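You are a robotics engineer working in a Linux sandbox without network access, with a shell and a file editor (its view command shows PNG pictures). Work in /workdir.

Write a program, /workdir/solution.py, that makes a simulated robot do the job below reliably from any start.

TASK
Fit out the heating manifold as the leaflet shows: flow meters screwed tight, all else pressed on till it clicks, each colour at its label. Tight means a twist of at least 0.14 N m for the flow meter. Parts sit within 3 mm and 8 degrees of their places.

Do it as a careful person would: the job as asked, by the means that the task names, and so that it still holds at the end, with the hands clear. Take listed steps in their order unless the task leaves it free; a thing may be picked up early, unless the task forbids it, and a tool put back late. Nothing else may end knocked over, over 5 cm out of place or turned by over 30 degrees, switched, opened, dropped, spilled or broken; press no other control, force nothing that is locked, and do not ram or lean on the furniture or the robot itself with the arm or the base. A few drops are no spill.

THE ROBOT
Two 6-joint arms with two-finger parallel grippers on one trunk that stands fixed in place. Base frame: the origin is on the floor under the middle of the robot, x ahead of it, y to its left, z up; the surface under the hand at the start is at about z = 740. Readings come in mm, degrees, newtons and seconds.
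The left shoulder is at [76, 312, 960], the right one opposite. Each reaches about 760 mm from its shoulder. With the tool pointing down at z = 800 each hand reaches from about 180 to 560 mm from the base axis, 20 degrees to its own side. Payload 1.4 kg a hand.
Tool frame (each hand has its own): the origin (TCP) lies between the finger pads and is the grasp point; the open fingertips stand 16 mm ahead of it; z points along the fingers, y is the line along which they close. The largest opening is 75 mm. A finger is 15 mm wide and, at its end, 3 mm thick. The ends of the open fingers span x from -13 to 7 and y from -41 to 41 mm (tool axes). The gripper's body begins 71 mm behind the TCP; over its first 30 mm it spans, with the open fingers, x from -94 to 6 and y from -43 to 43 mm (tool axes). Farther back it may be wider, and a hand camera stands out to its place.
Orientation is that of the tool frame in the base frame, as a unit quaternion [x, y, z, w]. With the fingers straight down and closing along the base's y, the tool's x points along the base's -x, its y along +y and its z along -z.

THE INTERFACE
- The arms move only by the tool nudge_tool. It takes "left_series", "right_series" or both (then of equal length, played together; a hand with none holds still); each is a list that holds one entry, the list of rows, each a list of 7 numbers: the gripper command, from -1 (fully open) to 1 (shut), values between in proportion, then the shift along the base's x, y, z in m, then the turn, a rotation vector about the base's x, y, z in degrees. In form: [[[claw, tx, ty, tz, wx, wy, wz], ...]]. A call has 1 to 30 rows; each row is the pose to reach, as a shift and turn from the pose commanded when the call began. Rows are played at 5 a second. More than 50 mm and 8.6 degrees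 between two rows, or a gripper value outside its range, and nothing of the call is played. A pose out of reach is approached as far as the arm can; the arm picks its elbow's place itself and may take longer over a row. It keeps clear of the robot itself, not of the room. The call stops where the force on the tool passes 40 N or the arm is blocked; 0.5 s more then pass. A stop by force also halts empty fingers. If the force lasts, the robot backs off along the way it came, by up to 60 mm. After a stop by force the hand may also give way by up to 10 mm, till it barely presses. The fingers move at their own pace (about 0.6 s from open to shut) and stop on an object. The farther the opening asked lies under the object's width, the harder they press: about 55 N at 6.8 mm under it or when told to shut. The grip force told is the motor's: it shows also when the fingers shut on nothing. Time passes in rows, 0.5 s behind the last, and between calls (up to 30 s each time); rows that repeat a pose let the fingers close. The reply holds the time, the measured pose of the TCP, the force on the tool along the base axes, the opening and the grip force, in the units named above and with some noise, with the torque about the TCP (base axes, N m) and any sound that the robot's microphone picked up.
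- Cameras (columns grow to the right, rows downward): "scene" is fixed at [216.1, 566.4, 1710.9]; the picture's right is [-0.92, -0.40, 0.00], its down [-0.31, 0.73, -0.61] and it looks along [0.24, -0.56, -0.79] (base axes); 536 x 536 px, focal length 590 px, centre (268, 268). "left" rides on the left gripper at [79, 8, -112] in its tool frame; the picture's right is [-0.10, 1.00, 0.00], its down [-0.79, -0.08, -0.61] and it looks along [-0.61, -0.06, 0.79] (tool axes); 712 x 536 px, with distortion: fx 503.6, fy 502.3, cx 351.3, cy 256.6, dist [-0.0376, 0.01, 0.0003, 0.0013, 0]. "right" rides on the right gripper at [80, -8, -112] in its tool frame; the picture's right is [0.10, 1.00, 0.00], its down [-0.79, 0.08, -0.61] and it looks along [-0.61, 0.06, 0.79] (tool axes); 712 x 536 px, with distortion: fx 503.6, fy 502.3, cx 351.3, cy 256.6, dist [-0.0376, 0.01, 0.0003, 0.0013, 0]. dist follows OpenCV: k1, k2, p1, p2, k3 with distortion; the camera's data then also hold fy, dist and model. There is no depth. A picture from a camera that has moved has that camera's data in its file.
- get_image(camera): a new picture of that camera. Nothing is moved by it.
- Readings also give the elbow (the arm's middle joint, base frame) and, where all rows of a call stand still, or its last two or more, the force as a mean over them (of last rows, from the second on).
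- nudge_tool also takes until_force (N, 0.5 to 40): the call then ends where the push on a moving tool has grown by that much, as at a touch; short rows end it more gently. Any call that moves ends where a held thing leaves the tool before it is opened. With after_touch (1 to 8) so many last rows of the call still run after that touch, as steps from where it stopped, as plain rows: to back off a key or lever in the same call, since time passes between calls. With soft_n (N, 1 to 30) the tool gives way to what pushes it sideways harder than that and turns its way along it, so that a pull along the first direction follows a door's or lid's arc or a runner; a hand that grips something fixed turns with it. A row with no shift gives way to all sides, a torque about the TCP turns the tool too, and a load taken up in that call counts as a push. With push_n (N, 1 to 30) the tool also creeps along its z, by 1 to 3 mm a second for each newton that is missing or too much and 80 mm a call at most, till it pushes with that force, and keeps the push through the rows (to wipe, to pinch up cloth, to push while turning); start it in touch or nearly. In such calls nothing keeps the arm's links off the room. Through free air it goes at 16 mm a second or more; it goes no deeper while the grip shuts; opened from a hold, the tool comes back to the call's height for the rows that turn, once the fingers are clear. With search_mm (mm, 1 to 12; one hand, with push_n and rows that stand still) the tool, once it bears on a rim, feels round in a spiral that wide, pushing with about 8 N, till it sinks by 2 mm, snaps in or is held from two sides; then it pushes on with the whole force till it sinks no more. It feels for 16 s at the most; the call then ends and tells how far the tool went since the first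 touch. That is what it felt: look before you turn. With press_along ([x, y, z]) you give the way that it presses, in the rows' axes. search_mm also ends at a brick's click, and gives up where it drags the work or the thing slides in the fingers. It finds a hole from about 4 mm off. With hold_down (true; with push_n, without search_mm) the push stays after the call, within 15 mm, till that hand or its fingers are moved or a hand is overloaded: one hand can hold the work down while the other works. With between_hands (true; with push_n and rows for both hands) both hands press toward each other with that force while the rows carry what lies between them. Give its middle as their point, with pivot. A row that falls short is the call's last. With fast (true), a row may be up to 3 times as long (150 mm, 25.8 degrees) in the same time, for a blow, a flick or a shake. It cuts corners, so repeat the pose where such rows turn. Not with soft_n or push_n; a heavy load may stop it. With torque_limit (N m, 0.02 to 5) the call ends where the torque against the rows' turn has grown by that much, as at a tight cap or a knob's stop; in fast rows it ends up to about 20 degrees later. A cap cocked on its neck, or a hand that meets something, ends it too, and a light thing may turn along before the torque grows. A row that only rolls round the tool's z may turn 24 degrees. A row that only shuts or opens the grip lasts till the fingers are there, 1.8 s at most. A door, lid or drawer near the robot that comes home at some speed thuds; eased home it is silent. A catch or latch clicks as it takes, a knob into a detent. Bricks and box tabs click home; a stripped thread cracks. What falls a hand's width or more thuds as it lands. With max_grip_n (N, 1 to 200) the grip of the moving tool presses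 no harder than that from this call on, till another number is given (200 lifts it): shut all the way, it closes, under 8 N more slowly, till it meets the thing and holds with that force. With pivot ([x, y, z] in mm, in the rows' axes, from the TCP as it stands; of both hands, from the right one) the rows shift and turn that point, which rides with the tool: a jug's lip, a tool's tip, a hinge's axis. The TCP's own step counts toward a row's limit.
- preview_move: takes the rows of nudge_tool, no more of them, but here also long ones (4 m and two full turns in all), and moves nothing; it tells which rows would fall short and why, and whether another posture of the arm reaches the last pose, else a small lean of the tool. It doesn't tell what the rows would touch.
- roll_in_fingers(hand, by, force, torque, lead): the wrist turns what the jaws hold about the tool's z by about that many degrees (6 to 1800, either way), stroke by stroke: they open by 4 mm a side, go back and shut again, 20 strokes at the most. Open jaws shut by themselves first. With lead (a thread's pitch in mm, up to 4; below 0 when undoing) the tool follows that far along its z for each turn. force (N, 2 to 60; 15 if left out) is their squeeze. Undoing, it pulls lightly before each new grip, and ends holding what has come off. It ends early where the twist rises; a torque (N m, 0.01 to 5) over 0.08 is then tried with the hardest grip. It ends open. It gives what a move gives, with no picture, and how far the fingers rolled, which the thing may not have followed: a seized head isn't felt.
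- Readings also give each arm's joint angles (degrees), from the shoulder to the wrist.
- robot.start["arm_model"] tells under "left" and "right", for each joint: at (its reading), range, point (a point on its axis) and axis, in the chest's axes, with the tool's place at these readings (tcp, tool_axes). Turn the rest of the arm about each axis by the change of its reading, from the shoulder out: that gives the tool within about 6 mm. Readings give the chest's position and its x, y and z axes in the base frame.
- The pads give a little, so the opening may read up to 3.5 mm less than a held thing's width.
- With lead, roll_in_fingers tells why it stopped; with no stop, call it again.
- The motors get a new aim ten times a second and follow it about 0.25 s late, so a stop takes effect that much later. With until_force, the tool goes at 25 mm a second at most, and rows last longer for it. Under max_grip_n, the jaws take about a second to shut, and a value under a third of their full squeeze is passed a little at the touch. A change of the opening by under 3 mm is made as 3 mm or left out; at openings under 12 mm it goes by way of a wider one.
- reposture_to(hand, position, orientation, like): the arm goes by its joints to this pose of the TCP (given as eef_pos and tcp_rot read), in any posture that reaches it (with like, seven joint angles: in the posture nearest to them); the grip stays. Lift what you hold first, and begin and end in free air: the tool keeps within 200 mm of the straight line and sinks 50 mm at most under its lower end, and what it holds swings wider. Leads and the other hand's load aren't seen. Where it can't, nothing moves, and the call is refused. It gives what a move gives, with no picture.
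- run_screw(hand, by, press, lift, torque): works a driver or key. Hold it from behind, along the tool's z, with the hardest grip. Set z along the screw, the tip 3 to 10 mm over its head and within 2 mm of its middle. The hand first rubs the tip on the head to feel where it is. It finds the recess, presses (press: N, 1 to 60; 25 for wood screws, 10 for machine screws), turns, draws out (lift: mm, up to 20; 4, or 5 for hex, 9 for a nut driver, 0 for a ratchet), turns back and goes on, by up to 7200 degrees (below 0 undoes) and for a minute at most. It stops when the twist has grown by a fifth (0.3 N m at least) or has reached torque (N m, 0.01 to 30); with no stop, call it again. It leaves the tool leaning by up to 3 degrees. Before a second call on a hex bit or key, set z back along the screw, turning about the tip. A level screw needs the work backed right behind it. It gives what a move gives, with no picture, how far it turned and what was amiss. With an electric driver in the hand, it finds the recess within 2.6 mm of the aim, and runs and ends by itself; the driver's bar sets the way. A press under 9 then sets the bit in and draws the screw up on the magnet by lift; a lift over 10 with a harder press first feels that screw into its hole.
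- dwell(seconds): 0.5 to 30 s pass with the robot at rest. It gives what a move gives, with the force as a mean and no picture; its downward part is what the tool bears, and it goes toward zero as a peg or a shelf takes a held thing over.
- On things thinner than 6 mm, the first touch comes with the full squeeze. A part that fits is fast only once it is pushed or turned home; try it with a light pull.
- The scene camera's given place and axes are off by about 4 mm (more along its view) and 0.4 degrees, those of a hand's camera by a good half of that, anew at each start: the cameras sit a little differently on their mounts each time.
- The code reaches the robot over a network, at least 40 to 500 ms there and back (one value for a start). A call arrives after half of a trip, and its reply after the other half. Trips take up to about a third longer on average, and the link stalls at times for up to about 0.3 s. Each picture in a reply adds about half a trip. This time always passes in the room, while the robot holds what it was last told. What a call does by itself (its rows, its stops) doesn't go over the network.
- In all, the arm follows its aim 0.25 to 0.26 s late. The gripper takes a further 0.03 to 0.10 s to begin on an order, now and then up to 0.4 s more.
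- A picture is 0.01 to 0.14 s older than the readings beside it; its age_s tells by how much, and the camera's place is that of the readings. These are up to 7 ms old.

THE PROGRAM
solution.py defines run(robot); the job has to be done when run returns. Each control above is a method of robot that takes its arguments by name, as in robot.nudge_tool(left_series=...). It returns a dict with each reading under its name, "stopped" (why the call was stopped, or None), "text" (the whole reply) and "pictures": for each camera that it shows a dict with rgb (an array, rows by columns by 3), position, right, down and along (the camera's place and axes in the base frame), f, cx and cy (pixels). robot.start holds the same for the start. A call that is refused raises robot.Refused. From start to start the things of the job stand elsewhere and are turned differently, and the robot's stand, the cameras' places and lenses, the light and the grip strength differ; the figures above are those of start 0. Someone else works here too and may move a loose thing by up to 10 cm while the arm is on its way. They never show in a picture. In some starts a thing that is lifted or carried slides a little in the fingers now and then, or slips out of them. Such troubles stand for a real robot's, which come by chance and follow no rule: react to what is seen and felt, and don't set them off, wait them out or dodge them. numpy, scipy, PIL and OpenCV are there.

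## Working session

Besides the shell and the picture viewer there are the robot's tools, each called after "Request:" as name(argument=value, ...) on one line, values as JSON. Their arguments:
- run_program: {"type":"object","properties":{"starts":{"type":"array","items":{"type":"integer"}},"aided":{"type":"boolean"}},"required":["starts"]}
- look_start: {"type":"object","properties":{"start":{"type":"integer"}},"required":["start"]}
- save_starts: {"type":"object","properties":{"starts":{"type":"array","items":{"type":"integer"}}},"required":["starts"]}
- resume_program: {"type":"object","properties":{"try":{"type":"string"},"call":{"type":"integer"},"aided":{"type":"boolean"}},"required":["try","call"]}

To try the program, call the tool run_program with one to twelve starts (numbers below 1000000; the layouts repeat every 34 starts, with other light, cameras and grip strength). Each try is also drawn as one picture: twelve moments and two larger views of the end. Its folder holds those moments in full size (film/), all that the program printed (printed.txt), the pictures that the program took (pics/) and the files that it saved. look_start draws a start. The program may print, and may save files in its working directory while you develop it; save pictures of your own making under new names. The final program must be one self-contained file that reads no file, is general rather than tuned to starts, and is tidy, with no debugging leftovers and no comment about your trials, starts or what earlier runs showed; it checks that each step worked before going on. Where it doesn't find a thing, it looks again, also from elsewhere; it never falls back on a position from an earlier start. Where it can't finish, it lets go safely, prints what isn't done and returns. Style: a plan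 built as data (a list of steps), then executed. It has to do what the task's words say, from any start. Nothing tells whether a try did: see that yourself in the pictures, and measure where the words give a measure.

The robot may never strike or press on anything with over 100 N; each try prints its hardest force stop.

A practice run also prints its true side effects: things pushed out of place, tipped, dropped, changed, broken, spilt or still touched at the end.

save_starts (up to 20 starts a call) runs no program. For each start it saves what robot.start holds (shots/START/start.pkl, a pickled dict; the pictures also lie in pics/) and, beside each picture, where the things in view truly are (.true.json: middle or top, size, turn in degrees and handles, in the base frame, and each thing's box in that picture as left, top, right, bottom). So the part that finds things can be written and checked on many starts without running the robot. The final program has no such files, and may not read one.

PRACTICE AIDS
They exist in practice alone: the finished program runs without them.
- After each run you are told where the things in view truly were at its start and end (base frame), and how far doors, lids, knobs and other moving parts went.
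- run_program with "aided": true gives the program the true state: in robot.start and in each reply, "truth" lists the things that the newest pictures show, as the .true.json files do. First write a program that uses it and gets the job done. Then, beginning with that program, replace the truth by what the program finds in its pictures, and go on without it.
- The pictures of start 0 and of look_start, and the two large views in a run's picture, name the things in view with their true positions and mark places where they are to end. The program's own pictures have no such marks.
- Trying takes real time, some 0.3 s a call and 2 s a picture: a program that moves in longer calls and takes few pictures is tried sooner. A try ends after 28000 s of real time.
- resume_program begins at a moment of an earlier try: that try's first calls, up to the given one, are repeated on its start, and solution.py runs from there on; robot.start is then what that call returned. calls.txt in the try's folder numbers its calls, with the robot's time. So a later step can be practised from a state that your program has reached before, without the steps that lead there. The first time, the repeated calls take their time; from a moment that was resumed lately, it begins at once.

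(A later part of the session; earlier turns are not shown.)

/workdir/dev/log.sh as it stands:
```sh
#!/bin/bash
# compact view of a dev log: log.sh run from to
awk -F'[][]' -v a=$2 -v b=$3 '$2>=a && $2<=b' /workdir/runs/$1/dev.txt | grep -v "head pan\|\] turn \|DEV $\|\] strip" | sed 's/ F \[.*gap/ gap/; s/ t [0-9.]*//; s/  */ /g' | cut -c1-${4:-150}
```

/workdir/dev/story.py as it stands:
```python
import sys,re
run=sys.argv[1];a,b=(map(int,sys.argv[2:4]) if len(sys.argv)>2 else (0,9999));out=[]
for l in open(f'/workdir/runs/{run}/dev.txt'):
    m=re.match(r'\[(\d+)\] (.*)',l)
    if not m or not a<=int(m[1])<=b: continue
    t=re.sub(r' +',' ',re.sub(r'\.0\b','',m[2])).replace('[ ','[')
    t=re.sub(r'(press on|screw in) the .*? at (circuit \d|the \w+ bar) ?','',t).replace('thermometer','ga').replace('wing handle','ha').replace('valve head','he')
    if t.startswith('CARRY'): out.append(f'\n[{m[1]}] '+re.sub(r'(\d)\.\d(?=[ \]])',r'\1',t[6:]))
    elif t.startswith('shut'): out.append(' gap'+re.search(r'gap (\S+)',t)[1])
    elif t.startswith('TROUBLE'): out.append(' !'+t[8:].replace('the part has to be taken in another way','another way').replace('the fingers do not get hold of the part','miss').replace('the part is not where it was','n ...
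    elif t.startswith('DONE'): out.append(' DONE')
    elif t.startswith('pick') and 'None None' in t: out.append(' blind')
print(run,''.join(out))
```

```bash
cd /workdir; cat src/j_fitter.py src/k_plan.py
```

```text
# ------------------------------------------------------------------ fitting

class Fitter(Lookout):
    """Carries out the steps of the plan."""

    FORCES = (25, 31, 37)   # for a part to click, tried in turn
    PITCH = 1.6             # of a flow meter's thread
    TIGHT = 0.27            # the leaflet's twist, and the wrist's friction on top
    # Where to try for a socket, ahead of and beside its seen place.
    PECKS = [(0, 0), (0, 0), (1.5, 0), (-1.5, 0), (3, 0), (-3, 0), (0, 1.3), (0, -1.3),
             (2, 1.3), (-2, -1.3), (2, -1.3), (-2, 1.3)]

    def __init__(self, robot):
        super().__init__(robot)
        self.carry = None       # the one that is under way
        self.stance = None      # the end of it that the hand is working at
        self.shunned = []       # the tool poses at which there was trouble
        self.missed = []        # where a close look did not show a part
        self.last_seen = None   # where the part in hand, or next to be, was last

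    def carry_out(self, step, wanted):
        """Does one step; wanted parts of its sort should still be loose."""
        self.shunned, self.missed, self.patience = [], [], self.PATIENCE
        self.last_seen = step.part and step.seat[:3, 3]
        for _ in range(8):
            try:
                self.recover()
                if step.part not in self.scene.parts:
                    self.mount(step, wanted)
                if step.part.state == "seated":
                    (self.tighten if step.fastening == "screw in" else self.press_again)(step)
                return
            except (Trouble, self.robot.Refused) as trouble:
                print(f"Trying to {step}: {trouble}.")
                say("TROUBLE", step, trouble)
                if self.stance:
                    self.shunned.append(self.stance.tool)
                    self.stance = None
        raise Trouble(f"gave up trying to {step}")

    def recover(self):
        """Gets both hands empty and off the things."""
        for arm in self.arms:
            if arm.held and not arm.grips(arm.grip.width):
                self.scene.parts.remove(arm.held)
                self.last_seen, arm.held = arm.tool[:3, 3], None
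                self.shunned, self.patience = [], self.PATIENCE
                arm.set_fingers(arm.grip.width + PICK_PLAY)
            if arm.held:
                self.put_aside(arm)

    def mount(self, step, wanted):
        """Brings a part to the step's seat, by way of the table if need be."""
        for _ in range(8):
            seen = self.last_seen
            if seen is not None and np.linalg.norm(seen - step.seat[:3, 3]) < 90:
                self.look_into(step)
            parts = self.find(step.kind, step.colour, wanted, self.last_seen)
            if not parts:
                raise Trouble("no such part is to be found")
            wanted = len(parts)
            self.carry = carry = self.choose(parts, step.seat)
            say("CARRY", step, show(carry))
            if carry is None:
                self.clear_out(parts[0])
                continue
            arm = self.grasp(carry)
            arm.slide(self.stance.lifted(35), 8)
            self.inspect(arm, arm.look())
            self.stance = carry.place
            if carry.place.where is not step.seat:
                self.set_down(arm, carry.place.where)
                continue
            self.release(arm, self.insert(arm, step))
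            step.part, carry.part.pose, self.stance = carry.part, step.seat, None
            return
        raise Trouble("no hand can bring the part to its place")

    def look_into(self, step):
        """Takes stock of a part that has been left loose in the step's socket."""
        kind, arm = step.kind, self.nearer_arm(step.seat[1, 3])
        self.last_seen = step.seat[:3, 3] + (-140, 0, 0)
        view = self.look_at(arm, step.seat[:3, 3], 0, 14, 230)
        if view:
            self.register(arm, view)
            others = self.scene.solids(*self.scene.loose(kind, step.colour))
            seen = [self.scene.examine(view, kind, raised(step.seat, high), others, known=True)
                    for high in (0, kind.bite, kind.rim)]
            seen = [part for part in seen if part and part.colour == step.colour]
            self.scene.parts += sorted(seen, key=lambda part: part.clearness)[-1:]

    def choose(self, parts, seat):
        """The next carry: of the easiest of the parts, or of one in its way.
        Where there is no other way, the soft arm may graze something."""
        def planner(part, ignored=(), graze=0):
            obstacles = self.scene.obstacles(part, *ignored) + (0, 0, 0, graze)
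            return Planner(self.arms, part, obstacles, self.shunned)

        parts = [p for p in parts if p.tilt == 0] or parts[:1]
        carry = next_carry([planner(part) for part in parts], seat)
        if carry is None or carry.worth < -32:
            loose = [p for p in self.scene.parts if p.state == "loose"]
            wished = next_carry([planner(part, loose) for part in parts], seat,
                                carry.worth + 6 if carry else -np.inf)
            if wished:
                blocker = min((p for p in loose if p is not wished.part),
                              key=lambda p: wished.pick.room_beside(p))
                carry = planner(blocker).to_table(blocker.tilt, None, -np.inf) or carry
        for graze in (2, 4) if parts[0].tilt == 0 else ():
            carry = carry or next_carry([planner(part, (), graze) for part in parts], seat)
        return carry

    def clear_out(self, part):
        """Pinches a part that no hold suits anyhow, and leaves it on open table."""
        self.confirm(part)
        if part not in self.scene.parts:
            return
        level = max(TABLE, apply(part.pose, part.kind.cloud)[:, 2].min())
        lump = Part(LUMP, "", pose((*part.middle[:2], level)))
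        carries = (Planner(self.arms, lump, self.scene.obstacles(part) + (0, 0, 0, graze),
                           self.shunned).to_table(0, None, -np.inf) for graze in (0, 2, 4))
        carry = next(filter(None, carries), None)
        say("CARRY LUMP", show(carry))
        if carry is None:
            raise Trouble("no hand can get at the part")
        self.stance, hold = carry.pick, carry.pick.hold
        arm, arm.opening = hold.arm, WIDEST
        self.travel(arm, carry.pick.before(60))
        arm.slide(raised(carry.pick.tool, 4), 8)
        arm.close_in(hold.point, apply(carry.pick.tool, hold.point), 1.5)
        arm.set_fingers(0, max_grip_n=hold.grip.force)
        say("shut", step_between(arm.tool, carry.pick.tool), ft(arm))
        self.scene.parts.remove(part)
        self.last_seen = part.middle
        arm.slide(carry.pick.lifted(35), 8)
        if arm.gap > 4:
            self.travel(arm, raised(carry.place.tool, 20))
            arm.slide(raised(carry.place.tool, 2), 5)
            self.last_seen = carry.place.where[:3, 3]
        arm.set_fingers(WIDEST)
        arm.slide(backed(arm.tool, 55), 7)

    def grasp(self, carry):
        """Takes hold of the part, looking again on the way in; tells with which arm.
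        A part that was missed and then found in the same place may be hidden from here."""
        part, stance, hold = carry.part, carry.pick, carry.pick.hold
        arm = hold.arm
        arm.opening, arm.grip = min(hold.grip.width + PICK_PLAY, WIDEST), hold.grip
        self.stance, self.last_seen = stance, part.middle
        self.travel(arm, stance.before(60))
        for back in (25, 0):
            view = arm.look()
            seen = self.scene.recognise(view, part)
            say("pick", len(VIEWS) - 1, part, seen and step_between(part.pose, seen.pose), seen and seen.clearness, note(view, part.kind, seen))
            if seen:
                turned = np.linalg.norm(step_between(part.pose, seen.pose)[3:])
                part.pose, part.clearness = seen.pose, max(part.clearness, seen.clearness)
                self.stance = stance = Stance(hold, part.pose, stance.turn, stance.obstacles)
                if turned > 20 or stance.worth == -np.inf:
                    raise Trouble("the part has to be taken in another way")
            elif back and all(np.linalg.norm(part.middle - spot) > 8 for spot in self.missed):
                self.missed.append(part.middle)
                self.scene.parts.remove(part)
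                self.scene.take_stock(view, part.kind)
                self.stance = None
                raise Trouble("the part is not where it was")
            arm.slide(raised(stance.before(back), 4), 8)
        target = apply(stance.tool, hold.point)
        arm.close_in(hold.point, target, 1.5)
        say("at", step_between(arm.tool, stance.tool), ft(arm))
        if np.linalg.norm(apply(arm.tool, hold.point) - target) < 7:
            if hold.grip.dip:
                arm.lower(hold.point, target - hold.grip.dip * UP)
            arm.set_fingers(0, max_grip_n=hold.grip.force)
        say("shut", step_between(arm.tool, stance.tool), ft(arm))
        if not arm.grips(hold.grip.width):
            arm.set_fingers(hold.grip.width + PICK_PLAY)
            arm.slide(stance.before(60))
            self.confirm(part)
            raise Trouble("the fingers do not get hold of the part")
        arm.held, part.state = part, "held"
        arm.in_hand = inverse(arm.tool) @ part.pose @ upright(
            (0, 0, 0), stance.turn - carry.place.turn)
        arm.in_hand[1, 3] = 0
        return arm

    def set_down(self, arm, where):
        """Puts the held part on the table."""
        self.travel(arm, arm.tool_for(raised(where, 20)))
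        self.inspect(arm, arm.look())
        arm.slide(arm.tool_for(raised(where, 5)), 5)
        off = (arm.part_pose - where)[:3, 3] * (1, 1, 0)
        arm.lower(arm.in_hand[:3, 3], where[:3, 3] + off - 7 * UP)
        say("down", rel(arm, where), ft(arm))
        arm.held.state = "loose"
        self.release(arm, shifted(where, (arm.part_pose - where)[:3, 3] * (1, 1, 0)))

    def put_aside(self, arm):
        """Puts the held part on a free spot, upright if the hold allows it."""
        kind, place, obstacles = arm.held.kind, self.carry.place, self.scene.obstacles()
        for tilt, spot in itertools.product((0, *kind.tilts), free_spots(obstacles)):
            stances = [Stance(place.hold, upright(spot, yaw) @ kind.resting(tilt),
                              place.turn, obstacles, 0) for yaw in range(0, 360, 15)]
            best = max(stances, key=lambda stance: stance.promise)
            if best.promise > -20 and best.worth > -22:
                return self.set_down(arm, best.where)
        raise Trouble("there is nowhere to put the part down")

    def sight(self, arm, seat):
        """Where the seat is, by a picture that also shows the held part."""
        view = arm.look()
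        manifold = self.register(arm, view)
        if arm.held:
            self.inspect(arm, view)
        return seat if manifold is None else manifold @ seat

    def insert(self, arm, step):
        """Gets the held part into its socket, and presses it home if it clicks."""
        kind, part = step.kind, arm.held
        over = arm.tool_for(raised(step.seat, kind.rim + 30))
        self.travel(arm, over if arm.reaches(over) else raised(self.stance.tool, kind.rim + 30))
        seat = self.sight(arm, step.seat)
        for peck in self.PECKS:
            arm.slide(arm.tool_for(raised(seat, kind.rim + 8)), 5)
            seat = self.sight(arm, step.seat)
            foot = arm.in_hand[:3, 3]
            mouth = seat[:3, 3] + spin(2, heading(arm.tool)) @ (*peck, kind.rim)
            arm.settle(foot, mouth, 0.8)
            say("over", rel(arm, raised(seat, kind.rim)), ft(arm))
            arm.lower(foot, mouth - 12 * UP)
            depth = mouth[2] - arm.part_pose[2, 3]
            say("landed", rel(arm, raised(seat, kind.rim)), ft(arm))
            say("DEV", devlook(self, arm, step))
            if not arm.grips(arm.grip.width):
                raise Trouble("the part has left the fingers")
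            if depth > kind.sink:
                if step.fastening == "screw in":
                    part.state = "seated"
                    return raised(seat, kind.bite)
                if self.press(arm, seat):
                    say("DEV", devlook(self, arm, step))
                    part.state = "fast"
                    return seat
        arm.slide(arm.tool_for(raised(seat, kind.rim + 30)), 5)
        raise Trouble("the part does not go home")

    def press(self, arm, seat):
        """Pushes harder and harder till the part clicks."""
        kind = arm.held.kind
        if kind.rim > 20:
            arm.slide(arm.tool_for(raised(seat, kind.bite)), 4)
            say("slid", rel(arm, seat), ft(arm))
        if arm.part_pose[2, 3] - seat[2, 3] > kind.bite + 8:
            return False
        for force in self.FORCES:
            stopped = arm.push(arm.tool_for(seat), arm.in_hand[:3, 3], force)
            say("pushed", force, rel(arm, seat), ft(arm), stopped)
            if "snap" in arm.sounds or "click" in arm.sounds:
                return True
        return False

    def press_again(self, step):
        """Presses on a part that has come up from its seat."""
        planner = Planner(self.arms, step.part, self.scene.obstacles(step.part), self.shunned)
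        self.carry = planner.carry(step.seat, step.seat, -np.inf)
        if self.carry is None:
            raise Trouble("no hand can get at the part")
        arm = self.grasp(self.carry)
        self.press(arm, self.sight(arm, step.seat))
        self.release(arm, step.seat)
        step.part.state = "fast"

    def release(self, arm, where):
        """Lets the held part go where it stands, and backs off."""
        part = arm.held
        arm.relax()
        arm.held, part.pose = None, where
        arm.set_fingers(arm.grip.width + PLACE_PLAY + 2)
        arm.slide(backed(arm.tool, 55), 7)
        say("DEV", devlook(self, arm, None, part))

    def tighten(self, step):
        """Screws a flow meter in, stroke by stroke.  The fingers squeeze so
        lightly that they slip on it before its thread can strip."""
        part = step.part
        hold, yaws = best_turning(self.arms, step.seat, self.scene.obstacles(part))
        say("TURN", hold.arm.side, hold.lean, len(yaws), yaws[:1])
        if len(yaws) < 5:
            raise Trouble("no hand has room to turn the meter")
        arm, wide = hold.arm, hold.grip.width + 12
        arm.opening = wide
        self.travel(arm, backed(hold.tool(step.seat, yaws[0]), 50))
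        seat = self.sight(arm, step.seat)

        def tool(yaw):
            return hold.tool(raised(seat, max(0, METER.bite - part.turned * self.PITCH / 360)), yaw)

        arm.slide(tool(yaws[0]), 8)
        while part.state != "fast" and part.turned < 2600:
            arm.close_in(hold.point, apply(tool(yaws[0]), hold.point), 2)
            arm.set_fingers(0, max_grip_n=17 + max(0, part.turned - 1200) / 100)
            arm.play([arm.aim] * 2)
            if not arm.grips(hold.grip.width):
                break
            done = 0
            while part.state != "fast" and done < len(yaws) - 1:
                piece = yaws[done + 1:done + (30 if part.turned < 750 else 7)]
                path = [arm.reach(tool(yaw)) for yaw in piece]
                twist = arm.twist(path, hold.point)
                done, part.turned = done + len(piece), part.turned + 6 * len(piece)
                say("turn", part.turned, twist, step_between(tool(piece[-1]), arm.tool), ft(arm))
                if twist > self.TIGHT:
                    part.state = "fast"
            arm.relax()
            arm.set_fingers(wide)
            if part.state != "fast":
                arm.follow([arm.reach(tool(yaw)) for yaw in yaws[done - 1::-1]])
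        arm.set_fingers(wide)
        arm.slide(backed(arm.tool, 55), 7)
        say("DEV", devlook(self, arm, step, part))
        if part.state != "fast":
            raise Trouble("the meter does not get tight")

    def withdraw(self):
        """Leaves both hands empty, open and clear of the work."""
        with suppress(Trouble, self.robot.Refused):
            self.recover()
        for arm in self.arms * 2:
            with suppress(Trouble, self.robot.Refused):
                self.park(arm)


# ---------------------------------------------------------------- the plan

@dataclass
class Step:
    """One part to be fitted."""
    kind: Kind
    colour: str
    seat: np.ndarray
    fastening: str
    place: str
    part: Part = None       # once one is in that place

    def __str__(self):
        name = f"{self.colour} {self.kind.name}".strip()
        return f"{self.fastening} the {name} at {self.place}"

    @property
    def done(self):
        return self.part is not None and self.part.state == "fast"


def make_plan(rooms):
    """The leaflet's steps in its order, for these colours of the room labels."""
    circuits = [(y, f"circuit {n}") for n, y in enumerate(CIRCUITS, 1)]
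    bars = [(colour, *BARS[colour], f"the {name} bar")
            for colour, name in (("blue", "return"), ("red", "flow"))]
    return (
        [Step(METER, "", pose((FLOW_X, y, FLOW_TOP - 11.5)), "screw in", place)
         for y, place in circuits]
        + [Step(COLLAR, "", pose((FLOW_X, y, FLOW_TOP - 2.5)), "press on", place)
           for y, place in circuits]
        + [Step(HEAD, colour, pose((RETURN_X, y, RETURN_TOP - 13)), "press on", place)
           for colour, (y, place) in zip(rooms, circuits)]
        + [Step(GAUGE, colour, pose((x, GAUGE_Y, top - 11.5)), "press on", place)
           for colour, x, top, place in bars]
        + [Step(HANDLE, colour, pose((x, STEM_Y, top - 9.3)), "press on", place)
           for colour, x, top, place in bars]
        + [Step(VENT, "", pose((x, VENT_Y, top - 11.5)), "press on", place)
           for _, x, top, place in bars])


def still_wanted(plan):
    """How many parts of each sort the plan still needs."""
    return Counter((step.kind, step.colour) for step in plan if not step.done)


def run(robot):
    fitter, plan = Fitter(robot), []
    try:
        fitter.survey()
        plan = make_plan(fitter.scene.rooms)
        for sort, count in still_wanted(plan).items():
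            fitter.find(*sort, count)
        for _ in range(3):
            for step in plan:
                if not step.done:
                    fitter.carry_out(step, still_wanted(plan)[step.kind, step.colour])
            fitter.review([step.part for step in plan if step.fastening == "press on"])
            if not still_wanted(plan):
                break
    except (Trouble, robot.Refused) as trouble:
        print(f"Stopped: {trouble}.")
    fitter.withdraw()
    undone = [str(step) for step in plan if not step.done] if plan else ["the whole job"]
    print(f"Not done: {'; '.join(undone)}." if undone else "The manifold is fitted out.")
```

```bash
cd /workdir; cat src/h_planning.py src/i_worker.py
```

```text
# ---------------------------------------------------------------- planning

AIRWAY = TABLE + 78     # above any loose part, also one that has been moved


def room(arm, tools, obstacles):
    """The least room that the hand has at any of these tool poses."""
    cloud = arm.cloud()
    return min(clearance(obstacles, apply(tool, cloud)) for tool in tools)


def ladder(arm, tool, obstacles):
    """Tool poses that lead up from this one; they leave the straight line where
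    something is in the way or the arm would get stretched."""
    def worth(rung):
        links = arm.links_for(rung)
        return -np.inf if links is None else (
            min(room(arm, [rung], obstacles), 8) + 0.3 * min(arm.chain.slack(links), 20))

    inward = -spin(2, arm.bearing(tool[:3, 3]))[:, 0]
    rungs = [tool]
    while len(rungs) < 16:
        options = [shifted(rungs[-1], 16 * unit(UP + pull * inward)) for pull in (0, 0.5, 1, 2)]
        rung = max(options + [arm.swung(rungs[-1], 16)], key=worth)
        if arm.links_for(rung) is None:
            break
        rungs.append(rung)
    return rungs


def route(arm, goal, obstacles):
    """A joint path to a tool pose: up, across with room to spare, and down."""
    cloud = arm.cloud()

    def is_open(links, margin):
        points = apply(arm.tool_at(links), cloud)
        return (points[:, 2].min() > AIRWAY and arm.chain.body_room(links) > 0
                and clearance(obstacles, points, margin) >= margin)

    rise = [arm.links] + [arm.links_for(t) for t in ladder(arm, arm.tool, obstacles)[1:]]
    fall = [arm.reach(t) for t in ladder(arm, goal, obstacles)]
    for margin in (40, 28, 18, 8, 2):
        ends = ([n for n, links in enumerate(side) if is_open(links, margin)]
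                for side in (rise, fall))
        for up, down in sorted(itertools.product(*ends), key=sum):
            far = arm.tool_at(rise[up])[:3, 3] - arm.tool_at(fall[down])[:3, 3]
            count = max(np.linalg.norm(far) / 28, abs(rise[up] - fall[down]).max() / 5)
            across = list(np.linspace(rise[up], fall[down], int(count) + 2)[1:])
            if all(is_open(links, margin) for links in across):
                return rise[1:up + 1] + across + fall[:down][::-1]
    raise Trouble(f"the {arm.side} arm finds no free way")


def viewpoint(arm, target, swing, lean, far, obstacles):
    """A tool pose from which the camera has the target ahead of the fingers."""
    sight = np.array([79.0, 0, -113]) + far * spin(1, -21)[:, 2]
    for turn, more, back in itertools.product((swing, swing / 2, 0, 40, -40, 80, -80),
                                              (0, 8, -8, 16, 24, -16, -24), (0, 40, 90)):
        axes = hand_axes(arm.bearing(target) + turn, lean + more)
        tool = pose(target - axes @ (sight + back * spin(1, -21)[:, 2]), axes)
        links = arm.links_for(tool)
        if (links is not None and arm.chain.slack(links) > 8
                and apply(tool, arm.cloud())[:, 2].min() > AIRWAY + 10
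                and room(arm, [tool], obstacles) > 25):
            return tool
    return None


PICK_PLAY, PLACE_PLAY = 14.0, 7.0       # how much wider than a part the fingers open
FLATTEST = 66.0                         # the most that the hand leans


@dataclass(frozen=True)
class Hold:
    """One arm's way of holding a part: the same at the pick and at the place.
    The lean counts from the part's axis, and a tool's turn is its yaw about it."""
    arm: Arm
    kind: Kind
    grip: Grip
    lean: float

    @property
    def point(self):
        """The grasp point in the tool frame."""
        return self.grip.pad * UP

    def tool(self, where, turn):
        grip, axes = self.grip, hand_axes(turn, self.lean)
        droop = -min(axes[2] @ (x, 0, 17 - grip.pad) for x in (-5, 6.5))
        return where @ pose(max(grip.height, grip.lowest + droop) * UP
                            - grip.pad * axes[:, 2], axes)

    def room(self, where, tools, obstacles, play):
        """The least room at these tool poses, with the fingers that much wider
        than the part there; 0 if one is out of reach or too near the table."""
        table = min(TABLE, apply(where, self.kind.cloud)[:, 2].min())
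        cloud = hand_cloud(self.arm.side, round(self.grip.width + play))
        margins = 0.6 + 0.035 * np.linalg.norm(cloud - self.point, axis=1)
        if (not all(map(self.arm.reaches, tools))
                or (apply(tools[0], cloud)[:, 2] < table + margins).any()):
            return 0
        free = np.inf
        for tool in tools:
            free = min(free, clearance(obstacles, apply(tool, cloud)))
            if free < 1:
                break
        return free


def ways_out(tool):
    """A grasp, and poses on the hand's ways up from it and back along its fingers."""
    return [tool, raised(tool, 20), raised(tool, 45), backed(tool, 25), backed(tool, 60)]


class Stance:
    """A hand on a part, to pick it or, from that high, to place it.  Its worth
    is 0 at best, and less for a lean, a swung wrist, a stretched arm or little
    room.  Its promise is that worth before the room has been looked at."""

    LEVER = 615.0       # farther from the shoulder, the arm is too weak to press

    def __init__(self, hold, where, turn, obstacles, hover=None):
        self.hold, self.where, self.turn, self.obstacles = hold, where, turn, obstacles
        self.tool, self.picking = hold.tool(where, turn), hover is None
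        self.promise, arm, lean = -np.inf, hold.arm, 180 - tilt_of(self.tool)
        if lean > FLATTEST or abs(self.tool[2, 1]) > 0.1:
            return
        links = arm.links_for(raised(self.tool, hover or 0))
        if (links is None or arm.chain.slack(links) < 3
                or (hover and arm.links_for(raised(self.tool, hover + 25)) is None)):
            return
        swing = abs(wrap(heading(self.tool) - arm.bearing(where[:3, 3])))
        skew = min((abs(turn - straight) for straight in hold.grip.turns), default=0)
        self.promise = (hold.grip.worth / 2 - 0.125 * lean - 0.04 * swing - 0.6 * skew
                        + 0.4 * min(arm.chain.slack(links) - 14, 0)
                        + 0.3 * min(links[2] - 58, 0) - 0.5 * max(lean - 38, 0) * bool(hover))
        if hover and hold.kind is not METER:
            self.promise -= 0.4 * max(np.linalg.norm(arm.ray(where[:3, 3])) - self.LEVER, 0)

    @cached_property
    def plain_room(self):
        return self.hold.room(self.where, ways_out(self.tool), self.obstacles,
                              PICK_PLAY if self.picking else PLACE_PLAY)

    @cached_property
    def steep_room(self):
        """The room for a hand that comes and goes by the shoulder alone."""
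        if not self.picking or self.plain_room > 5 or in_rack(self.where):
            return 0
        tools = [self.hold.arm.swung(self.tool, by) for by in (0, 20, 45, 80)]
        return self.hold.room(self.where, tools, self.obstacles, PICK_PLAY)

    @property
    def steep(self):
        return self.steep_room > self.plain_room

    def room_beside(self, part):
        """The room that the hand has from another part."""
        return self.hold.room(self.where, [self.tool, self.before(60), self.lifted(45)],
                              part.solids, PICK_PLAY)

    def before(self, by):
        """The tool's pose on its way in."""
        return self.hold.arm.swung(self.tool, 0.65 * by) if self.steep else backed(self.tool, by)

    def lifted(self, by):
        return self.hold.arm.swung(self.tool, by) if self.steep else raised(self.tool, by)

    @property
    def worth(self):
        free = max(self.plain_room, self.steep_room)
        return self.promise + 2 * min(free - 6, 0) if free >= 1 else -np.inf


@dataclass
class Carry:
    """A part's way from where it is to another place, in one hand."""
    part: Part
    pick: Stance
    place: Stance
    worth: float


def free_spots(obstacles):
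    """Places on the table, in front of the manifold, to put a part."""
    spots = [(x, y, TABLE) for y in (70, 20, 120, -30, 170, -90, -160, -240)
             for x in (-185, -150, -225)]
    return [spot for spot in spots
            if clearance(obstacles, ring(22, 25, 8) + spot) > 25]


class Planner:
    """Finds ways to carry one part among the obstacles."""

    def __init__(self, arms, part, obstacles, shunned=()):
        """shunned holds tool poses that have led to trouble."""
        self.part, self.obstacles, self.shunned = part, obstacles, shunned
        grips, leans = part.kind.grips, range(10, 63, 4)
        if not stands(part.pose):
            grips, leans = grips + part.kind.spares, range(-178, 180, 2)
        self.holds = [Hold(*hold) for hold in itertools.product(arms, [part.kind], grips, leans)]
        self.next_tilt = 90 if part.tilt == 180 else 0
        self.known = {}

    def turns(self, hold, where, picking):
        if not lies(where) and abs(abs(hold.lean) - tilt_of(where)) > FLATTEST + 15:
            return []
        if hold.grip.turns or lies(where):
            skews = (0, *hold.grip.skews * picking)
            return [turn + skew for turn in hold.grip.turns or (0, 180) for skew in skews]
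        turns = np.arange(0, 360, 7.5)
        ahead = hold.arm.bearing(where[:3, 3]) - heading(where)
        swings = wrap(turns * np.sign(where[2, 2]) - ahead)
        return turns[abs(swings) < (68 if stands(self.part.pose) else 125)]

    def stances(self, hold, where, hover=None):
        key = hold, where.tobytes(), hover
            stances = (Stance(hold, where, turn, self.obstacles, hover)
                       for turn in self.turns(hold, where, hover is None))
            self.known[key] = [s for s in stances if s.promise > -np.inf]
            for stance, tool in itertools.product(self.known[key], self.shunned):
                stance.promise -= 6 * (np.linalg.norm(step_between(stance.tool, tool)) < 18)

    def carry(self, start, end, least):
        """The best way for one hand from start to end, if it is worth more than least."""
        kind, best = self.part.kind, None
        hover = kind.rim + 8 if end[2, 3] > FLOW_TOP - 20 else 0
        pairs = [(pick, place) for hold in self.holds if self.stances(hold, start)
                 for pick in self.stances(hold, start)
                 for place in self.stances(hold, end, hover)
                 if pick.turn == place.turn or not (kind is GAUGE and stands(start))]
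        for pick, place in sorted(pairs, key=lambda pair: -pair[0].promise - pair[1].promise):
            if pick.promise + place.promise <= least:
                break
            if pick.worth + place.promise > least and pick.worth + place.worth > least:
                least = pick.worth + place.worth
                best = Carry(self.part, pick, place, least)
        return best

    def rests(self, spot, tilt):
        """The part's poses on a spot with that tilt, at all yaws that matter.
        A lying part is turned with its top to the robot, for a hand to right it."""
        kind, now = self.part.kind, self.part.pose
        if 0 < tilt < 180:
            yaws = range(135, 226, 15) if lies(now) else range(0, 360, 15)
        elif kind is HANDLE or kind.symmetry and stands(now):
            yaws = np.arange(0, kind.symmetry, kind.symmetry / 12)
        else:
            yaws = [0]
        return [upright(spot, yaw) @ kind.resting(tilt) for yaw in yaws]

    def to_table(self, tilt, seat, least):
        """The best way to a spot, to rest there with that tilt.  If that is only to
        get at it better, the worse of this carry and the next one counts."""
        best = None
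        for tried, spot in enumerate(free_spots(self.obstacles)):
            if tried >= 3 and least > -20 or tried >= 9 and best:
                break
            ends = [seat] * (seat is not None)
            if tilt == self.part.tilt > 0:
                ends = self.rests(spot, self.next_tilt)
            for where in self.rests(spot, tilt):
                carry = self.carry(self.part.pose, where, least)
                if carry and ends:
                    sequels = filter(None, (self.carry(where, end, least) for end in ends))
                    carry.worth = min(carry.worth, max((c.worth for c in sequels), default=least))
                if carry and carry.worth > least:
                    best, least = carry, carry.worth
        return best

    def searches(self, seat):
        """The searches for the part's next carry towards the seat, the one that
        gets it farthest first.  A part that has fallen is righted on the table."""
        if self.part.tilt == 0:
            return [partial(self.carry, self.part.pose, seat), partial(self.to_table, 0, seat)]
        return [partial(self.to_table, tilt, None) for tilt in (self.next_tilt, self.part.tilt)]


def next_carry(planners, seat, least=-np.inf):
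    """The best next carry towards getting one of the parts to the seat, or None."""
    best = None
    for searches in zip(*(planner.searches(seat) for planner in planners)):
        for search in searches:
            best = search(least) or best
            least = max(least, best.worth) if best else least
        if best and best.worth > -24:
            break
        least += 4
    return best


def turning_range(hold, where, obstacles):
    """The longest run of turns, going clockwise, with the hand on a part."""
    def fits(turn):
        tool = hold.tool(where, turn)
        return (hold.room(where, ways_out(tool), obstacles, PICK_PLAY) > 4
                and hold.arm.chain.slack(hold.arm.links_for(tool)) > 6)

    turns = hold.arm.bearing(where[:3, 3]) + np.arange(78, -79, -6)
    runs = [list(run) for fitting, run in itertools.groupby(turns, fits) if fitting]
    return max(runs, key=len, default=[])


def best_turning(arms, where, obstacles):
    """The best hold for screwing a flow meter in there, and its run of turns."""
    holds = [Hold(arm, METER, METER.grips[0], lean)
             for lean in (14, 18, 22, 26, 32) for arm in arms]
    return max(((hold, turning_range(hold, where, obstacles)) for hold in holds),
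               key=lambda option: len(option[1]) - 0.3 * option[0].lean)


# ------------------------------------------------------------------ looking

class Lookout:
    """Both arms, with what they know of the scene and their ways to learn more."""

    # Views of the manifold: target x and y, swing off the bearing, lean, range.
    CALIBRATION_VIEWS = [(0, 70, 10, 22, 320), (0, 60, 45, 12, 290), (0, 100, -35, 15, 280),
                         (-10, 0, 0, 8, 300), (20, -40, 20, 38, 260), (0, 150, 40, 32, 260),
                         (-30, 20, -25, 36, 240)]
    # Views of the table: target x and y, swing off the bearing.
    TABLE_VIEWS = {"left": [(-170, 360, 0), (-80, 380, 0), (20, 370, 0)],
                   "right": [(-230, -170, 0), (-220, -330, 0), (-120, -370, 0),
                             (-20, -340, 0), (110, -330, 0), (200, -250, 0), (110, -200, 35)]}
    PATIENCE = 110

    def __init__(self, robot):
        self.robot, self.scene = robot, Scene()
        self.arms = self.left, self.right = Arm(robot, "left"), Arm(robot, "right")
        self.out = set(self.arms)       # the arms that are not parked
        self.patience = self.PATIENCE   # how many more views a search may take

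    def park(self, arm):
        if arm in self.out:
            arm.anchor()
            arm.follow(route(arm, arm.tool_at(Arm.PARKED), self.scene.obstacles()))
            self.out.remove(arm)

    def travel(self, arm, tool):
        for other in self.arms:
            if other is not arm:
                self.park(other)
        self.out.add(arm)
        arm.anchor()
        arm.follow(route(arm, tool, self.scene.obstacles()))

    def look_at(self, arm, target, swing, lean, far):
        tool = viewpoint(arm, np.array(target, float), swing, lean, far,
                         self.scene.obstacles())
        if tool is not None:
            with suppress(Trouble):
                self.travel(arm, tool)
                return arm.look()
        return None

    def register(self, arm, view):
        """Learns from the manifold in the view, and tells where it seems to be."""
        doubt = arm.calibration.doubt(*arm.sight)
        fit = self.scene.find_manifold(view, doubt)
        if fit is None and len(arm.calibration.sights) > 4:
            fit = self.scene.find_manifold(view, 3 * doubt)
        if fit is None:
            return None
        camera = inverse(fit.pose) @ view.pose
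        arm.calibration.learn(*arm.sight, camera, fit.information)
        view.move_to(arm.calibration.camera(*arm.sight)[0])
        return view.pose @ inverse(camera)

    def calibrate(self, arm):
        """Looks at the manifold from several sides, to learn where the arm is."""
        hand = 1 if arm is self.left else -1
        pending = [(x, hand * y + 30 * (hand < 0), hand * swing, lean, far)
                   for x, y, swing, lean, far in self.CALIBRATION_VIEWS] * 2
        for x, y, swing, lean, far in pending:
            view = self.look_at(arm, (x, y, FLOW_TOP), swing, lean, far)
            manifold = view and self.register(arm, view)
            if manifold is not None:
                self.scene.read_labels(view, manifold)
            if len(arm.calibration.sights) >= len(self.CALIBRATION_VIEWS):
                return
        if len(arm.calibration.sights) < 4:
            raise Trouble(f"the {arm.side} camera does not find the manifold")

    def scan(self, arm, x, y, swing, sought=None, far=340):
        view = self.look_at(arm, (x, y, TABLE + 20), swing, 14, far)
        if view:
            self.scene.take_stock(view, sought)

    def survey(self):
        """Finds the manifold, its labels' colours and the parts."""
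        for arm in self.arms:
            arm.calibration.root[:3, 3] = apply(self.left.calibration.base, arm.chain.root)
            self.calibrate(arm)
            for view in self.TABLE_VIEWS[arm.side]:
                self.scan(arm, *view)
        self.scene.outline_rack()
        if not self.scene.rooms:
            raise Trouble("the labels' colours cannot be made out")

    def find(self, kind, colour, wanted, around=None):
        """The loose parts of that sort; looks about while too few are known."""
        around = (0, 380 if kind.spigot else -260) if around is None else around[:2]
        targets = grid(range(-305, 200, 80), range(-460, 520, 120), 0)[:, :2]
        targets = sorted(targets, key=lambda target: np.linalg.norm(target - around))
        views = [(*around, 0), (*around, 45), (*around, -45)]
        views += [(*target, 35 * (n % 3 - 1)) for n, target in enumerate(targets)]
        for taken, (x, y, swing) in enumerate(views[:self.patience]):
            known = self.scene.loose(kind, colour)
            sure = sum(p.tilt == 0 or p.clearness > 0.5 - 0.01 * taken for p in known)
            if sure >= wanted or sure and taken >= 14:
                break
            self.patience -= 1
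            self.scan(self.nearer_arm(y), x, y, swing, kind)
            for part in self.scene.loose(kind, colour):
                if part not in known:
                    self.confirm(part)
        return sorted(self.scene.loose(kind, colour), key=lambda p: -p.clearness)[:wanted]

    def nearer_arm(self, y):
        return self.left if y > 60 else self.right

    def confirm(self, part):
        """Looks at a newly found part from closer by, and forgets it if it is not seen again."""
        part.clearness = 0.01
        for swing in (-30, 30, 0):
            self.scan(self.nearer_arm(part.middle[1]), *part.middle[:2], swing, part.kind, 260)
            if part.clearness > 0.6 or part not in self.scene.parts:
                return
        if part.clearness < 0.25:
            self.scene.parts.remove(part)

    def review(self, parts):
        """Looks over the fitted parts, and notes which are no longer home."""
        states = {part: [] for part in parts}
        for swing, part in itertools.product((0, 30, -30), parts):
            if "fast" not in states[part]:
                arm = self.nearer_arm(part.middle[1])
                view = self.look_at(arm, part.middle, swing, 20, 250)
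                manifold = view and self.register(arm, view)
                for other in parts if manifold is not None else ():
                    states[other].append(self.scene.fitted_state(view, manifold, other))
        say("REVIEW", [(str(p), [s for s in seen if s]) for p, seen in states.items() if "fast" not in seen or "seated" in seen or "gone" in seen], len(states[parts[0]]))
        for part, seen in states.items():
            if "fast" not in seen and ("seated" in seen or seen.count("gone") > 1):
                part.state = "seated"
                if "seated" not in seen:
                    self.scene.parts.remove(part)

    def inspect(self, arm, view):
        """Finds how the held part sits in the fingers, where it may have slid."""
        kind, others = arm.held.kind, self.scene.solids()
        axes = spin(2, heading(arm.tool))
        turns = 2.5, 2.5, 3 * (kind is HANDLE or lies(arm.part_pose))
        free = freedom((2.5, 1.2, 1.5), turns, axes)
        middle = pose((0, 0, kind.height / 2))

        def attempt(x=0, z=0, tilt=0):
            centre = moved(arm.part_pose @ middle, np.r_[axes @ (x, 0, z), axes[:, 1] * tilt])
            return view.fit(kind.shape, centre @ inverse(middle), free, others, 10, centre[:3, 3])

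        fit = attempt()
        if fit.support < kind.support:
            fit = max([fit] + [attempt(*slide) for slide in itertools.product(
                (-6, 0, 6), (-12, -6, 0, 6, 12), (-12, 0, 12))], key=lambda f: f.support)
        say("held", len(VIEWS) - 1, np.kron(np.eye(2), axes.T) @ step_between(arm.part_pose, fit.pose), fit.support, fit.count, "tilt", tilt_of(fit.pose), note(view, kind, fit))
        if fit.support > 0.75 * kind.support:
            arm.in_hand = inverse(arm.tool) @ fit.pose
```

```bash
cd /workdir/dev; python story.py 037_start270 500 900; python story.py 037_start278 140 600;  python story.py 037_start277 680 1000
```

```text
037_start270  DONE
[512] lock collar [-101 -244 740] t0 r g33/13 lean 14 -8>60 w -4 to [-50 27] t0 gap32.1 DONE
[540] lock collar [-15 -221 739] t0 r g33/13 lean 10 -30>68 w -5 to [-50 -27] t0 gap33 DONE
[569] lock collar [108 -252 739] t0 r g33/13 lean 30 -0>15 w -7 to [-50 -82] t0 blind !not there
[573] lock collar [84 -201 739] t0 r g33/13 lean 18 -38>15 steep w -21 to [-50 -82] t0 blind !not there
[585] None
[591] LUMP lump [66 -161 740] t0 r g61/10 lean 50 68>38 w -24 to [-150 20] t0 gap36 !the right arm was stopped: stopped in row 30 (right hand): the arm was bloc
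[611] None
[614] LUMP lump [43 -152 740] t0 r g61/10 lean 34 75>45 w -18 to [-185 70] t0 gap33.3 !the right arm was stopped: stopped in row 5 (right hand): the force on the  !no such part is to be found
037_start278  !the meter does not get tight DONE
[188] flow meter [-29 363 747] t0 l g25/21 lean 26 -0>-45 w -11 to [-50 27] t0 gap24.4 DONE
[295] flow meter [31 349 747] t0 l g25/21 lean 34 -0>-53 w -13 to [-50 -27] t0 gap24.4 DONE
[400] flow meter [91 335 746] t0 l g25/21 lean 38 -8>-60 w -19 to [-50 -82] t0 gap24.9 DONE
[507] lock collar [-137 -136 740] t0 r g33/13 lean 22 15>45 w -5 to [-50 82] t0 gap31.9 DONE
[531] lock collar [-110 -243 740] t0 r g33/17 lean 14 -0>30 w -8 to [-50 27] t0 gap33 DONE
[557] None
[560] LUMP None !no hand can get at the part
[560] None
[563] LUMP None !no hand can get at the part
[563] None
[566] LUMP None !no hand can get at the part
[566] None
[569] LUMP None !no hand can get at the part
[569] None
[572] LUMP None !no hand can get at the part
[572] None
[575] LUMP None !no hand can get at the part
[575] None
[578] LUMP None !no hand can get at the part
[578] None
[581] LUMP None !no hand can get at the part
037_start277  DONE
[689] yellow he [-233 -225 743] t0 r g42/42 lean 38 -60>45 w -12 to [50 27] t0 gap40.8 DONE
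[715] purple he [-182 74 740] t0 r g42/42 lean 34 45>45 w -9 to [50 -27] t0 gap40 !the right arm was stopped: stopped in row 9 (right hand): the held thing le !no such part is to be found
```

```bash
cd /workdir/dev; ./log.sh 037_start270 560 640 220; grep SURVEY ../runs/037_start270/dev.txt; grep SURVEY ../runs/037_start278/dev.txt; ls ../runs/037_start270 ../runs/037_start270/film; cat ../runs/037_start270/printed.txt | head -40
```

```text
[562] over [ 2.0 1.8 8.9 0.5 -0.9 0.6] gap 33.0 grip 60.0
[563] landed [ -1.0 -0.6 -10.1 -0.4 1.2 0.4] gap 33.0 grip 60.2
[564] slid [-0.1 0.1 1.8 -0.1 0.2 0.4] gap 33.0 grip 59.4
[565] pushed 25 [ 0.1 -0.6 1.8 0.1 0.0 0.2] gap 33.0 grip 60.2 None
[566] >> heard: snap
[566] pushed 31 [-0.3 0.1 0.5 0.3 -0.1 0.3] gap 33.0 grip 60.5 None
[569] DONE press on the lock collar at circuit 3
[569] CARRY press on the lock collar at circuit 4 lock collar [ 108.0 -252.0 739.0] t0 r g33/13 lean 30 -0>15 w -7.8 to [-50.0 -82.5] t0
[573] pick 63 lock collar None None 
[573] TROUBLE press on the lock collar at circuit 4 the part is not where it was
[573] CARRY press on the lock collar at circuit 4 lock collar [ 84.0 -201.0 739.0] t0 r g33/13 lean 18 -38>15 steep w -21.4 to [-50.0 -82.5] t0
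[576] pick 64 lock collar None None 
[576] TROUBLE press on the lock collar at circuit 4 the part is not where it was
[585] CARRY press on the lock collar at circuit 4 None
[591] CARRY LUMP lump [ 66.0 -161.0 740.0] t0 r g61/10 lean 50 68>38 w -24.9 to [-150.0 20.0] t0
[598] shut [17.4 -8.1 2.1 -2.3 -4.1 -1.3] gap 36.0 grip 22.5
[601] >> stopped in row 30 (right hand): the arm was blocked; the commanded pose is now the measured one
[602] TROUBLE press on the lock collar at circuit 4 the right arm was stopped: stopped in row 30 (right hand): the arm was blocked; the commanded pose is now the measured one
[604] >> stopped in row 5 (right hand): the held thing left the tool; the commanded pose is now the measured one
[611] CARRY press on the lock collar at circuit 4 None
[614] CARRY LUMP lump [ 43.0 -152.0 740.0] t0 r g61/10 lean 34 75>45 w -18.1 to [-185.0 70.0] t0
[620] shut [-0.7 -0.4 0.3 0.1 0.2 0.2] gap 33.3 grip 22.8
[624] >> stopped in row 5 (right hand): the force on the tool passed its limit at 40 N (the readings are from after the stop); the commanded pose is now the measured one
[625] TROUBLE press on the lock collar at circuit 4 the right arm was stopped: stopped in row 5 (right hand): the force on the tool passed its limit at 40 N (the readings are from after the stop); the commanded pose is n
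[76] SURVEY 18 [('air vent', np.float64(0.43))]
[76] SURVEY 18 [('air vent', np.float64(0.43))]
../runs/037_start270:
calls.txt
dev.txt
film
film.png
pics
plays.pkl
printed.txt
solution.py
views.pkl

../runs/037_start270/film:
00_0s.png
01_53s.png
02_132s.png
03_217s.png
04_347s.png
05_545s.png
06_841s.png
07_1046s.png
08_1294s.png
09_1612s.png
10_2092s.png
11_2540s.png
Stopped: gave up trying to press on the lock collar at circuit 4.
Not done: press on the lock collar at circuit 4; press on the green valve head at circuit 1; press on the yellow valve head at circuit 2; press on the
```

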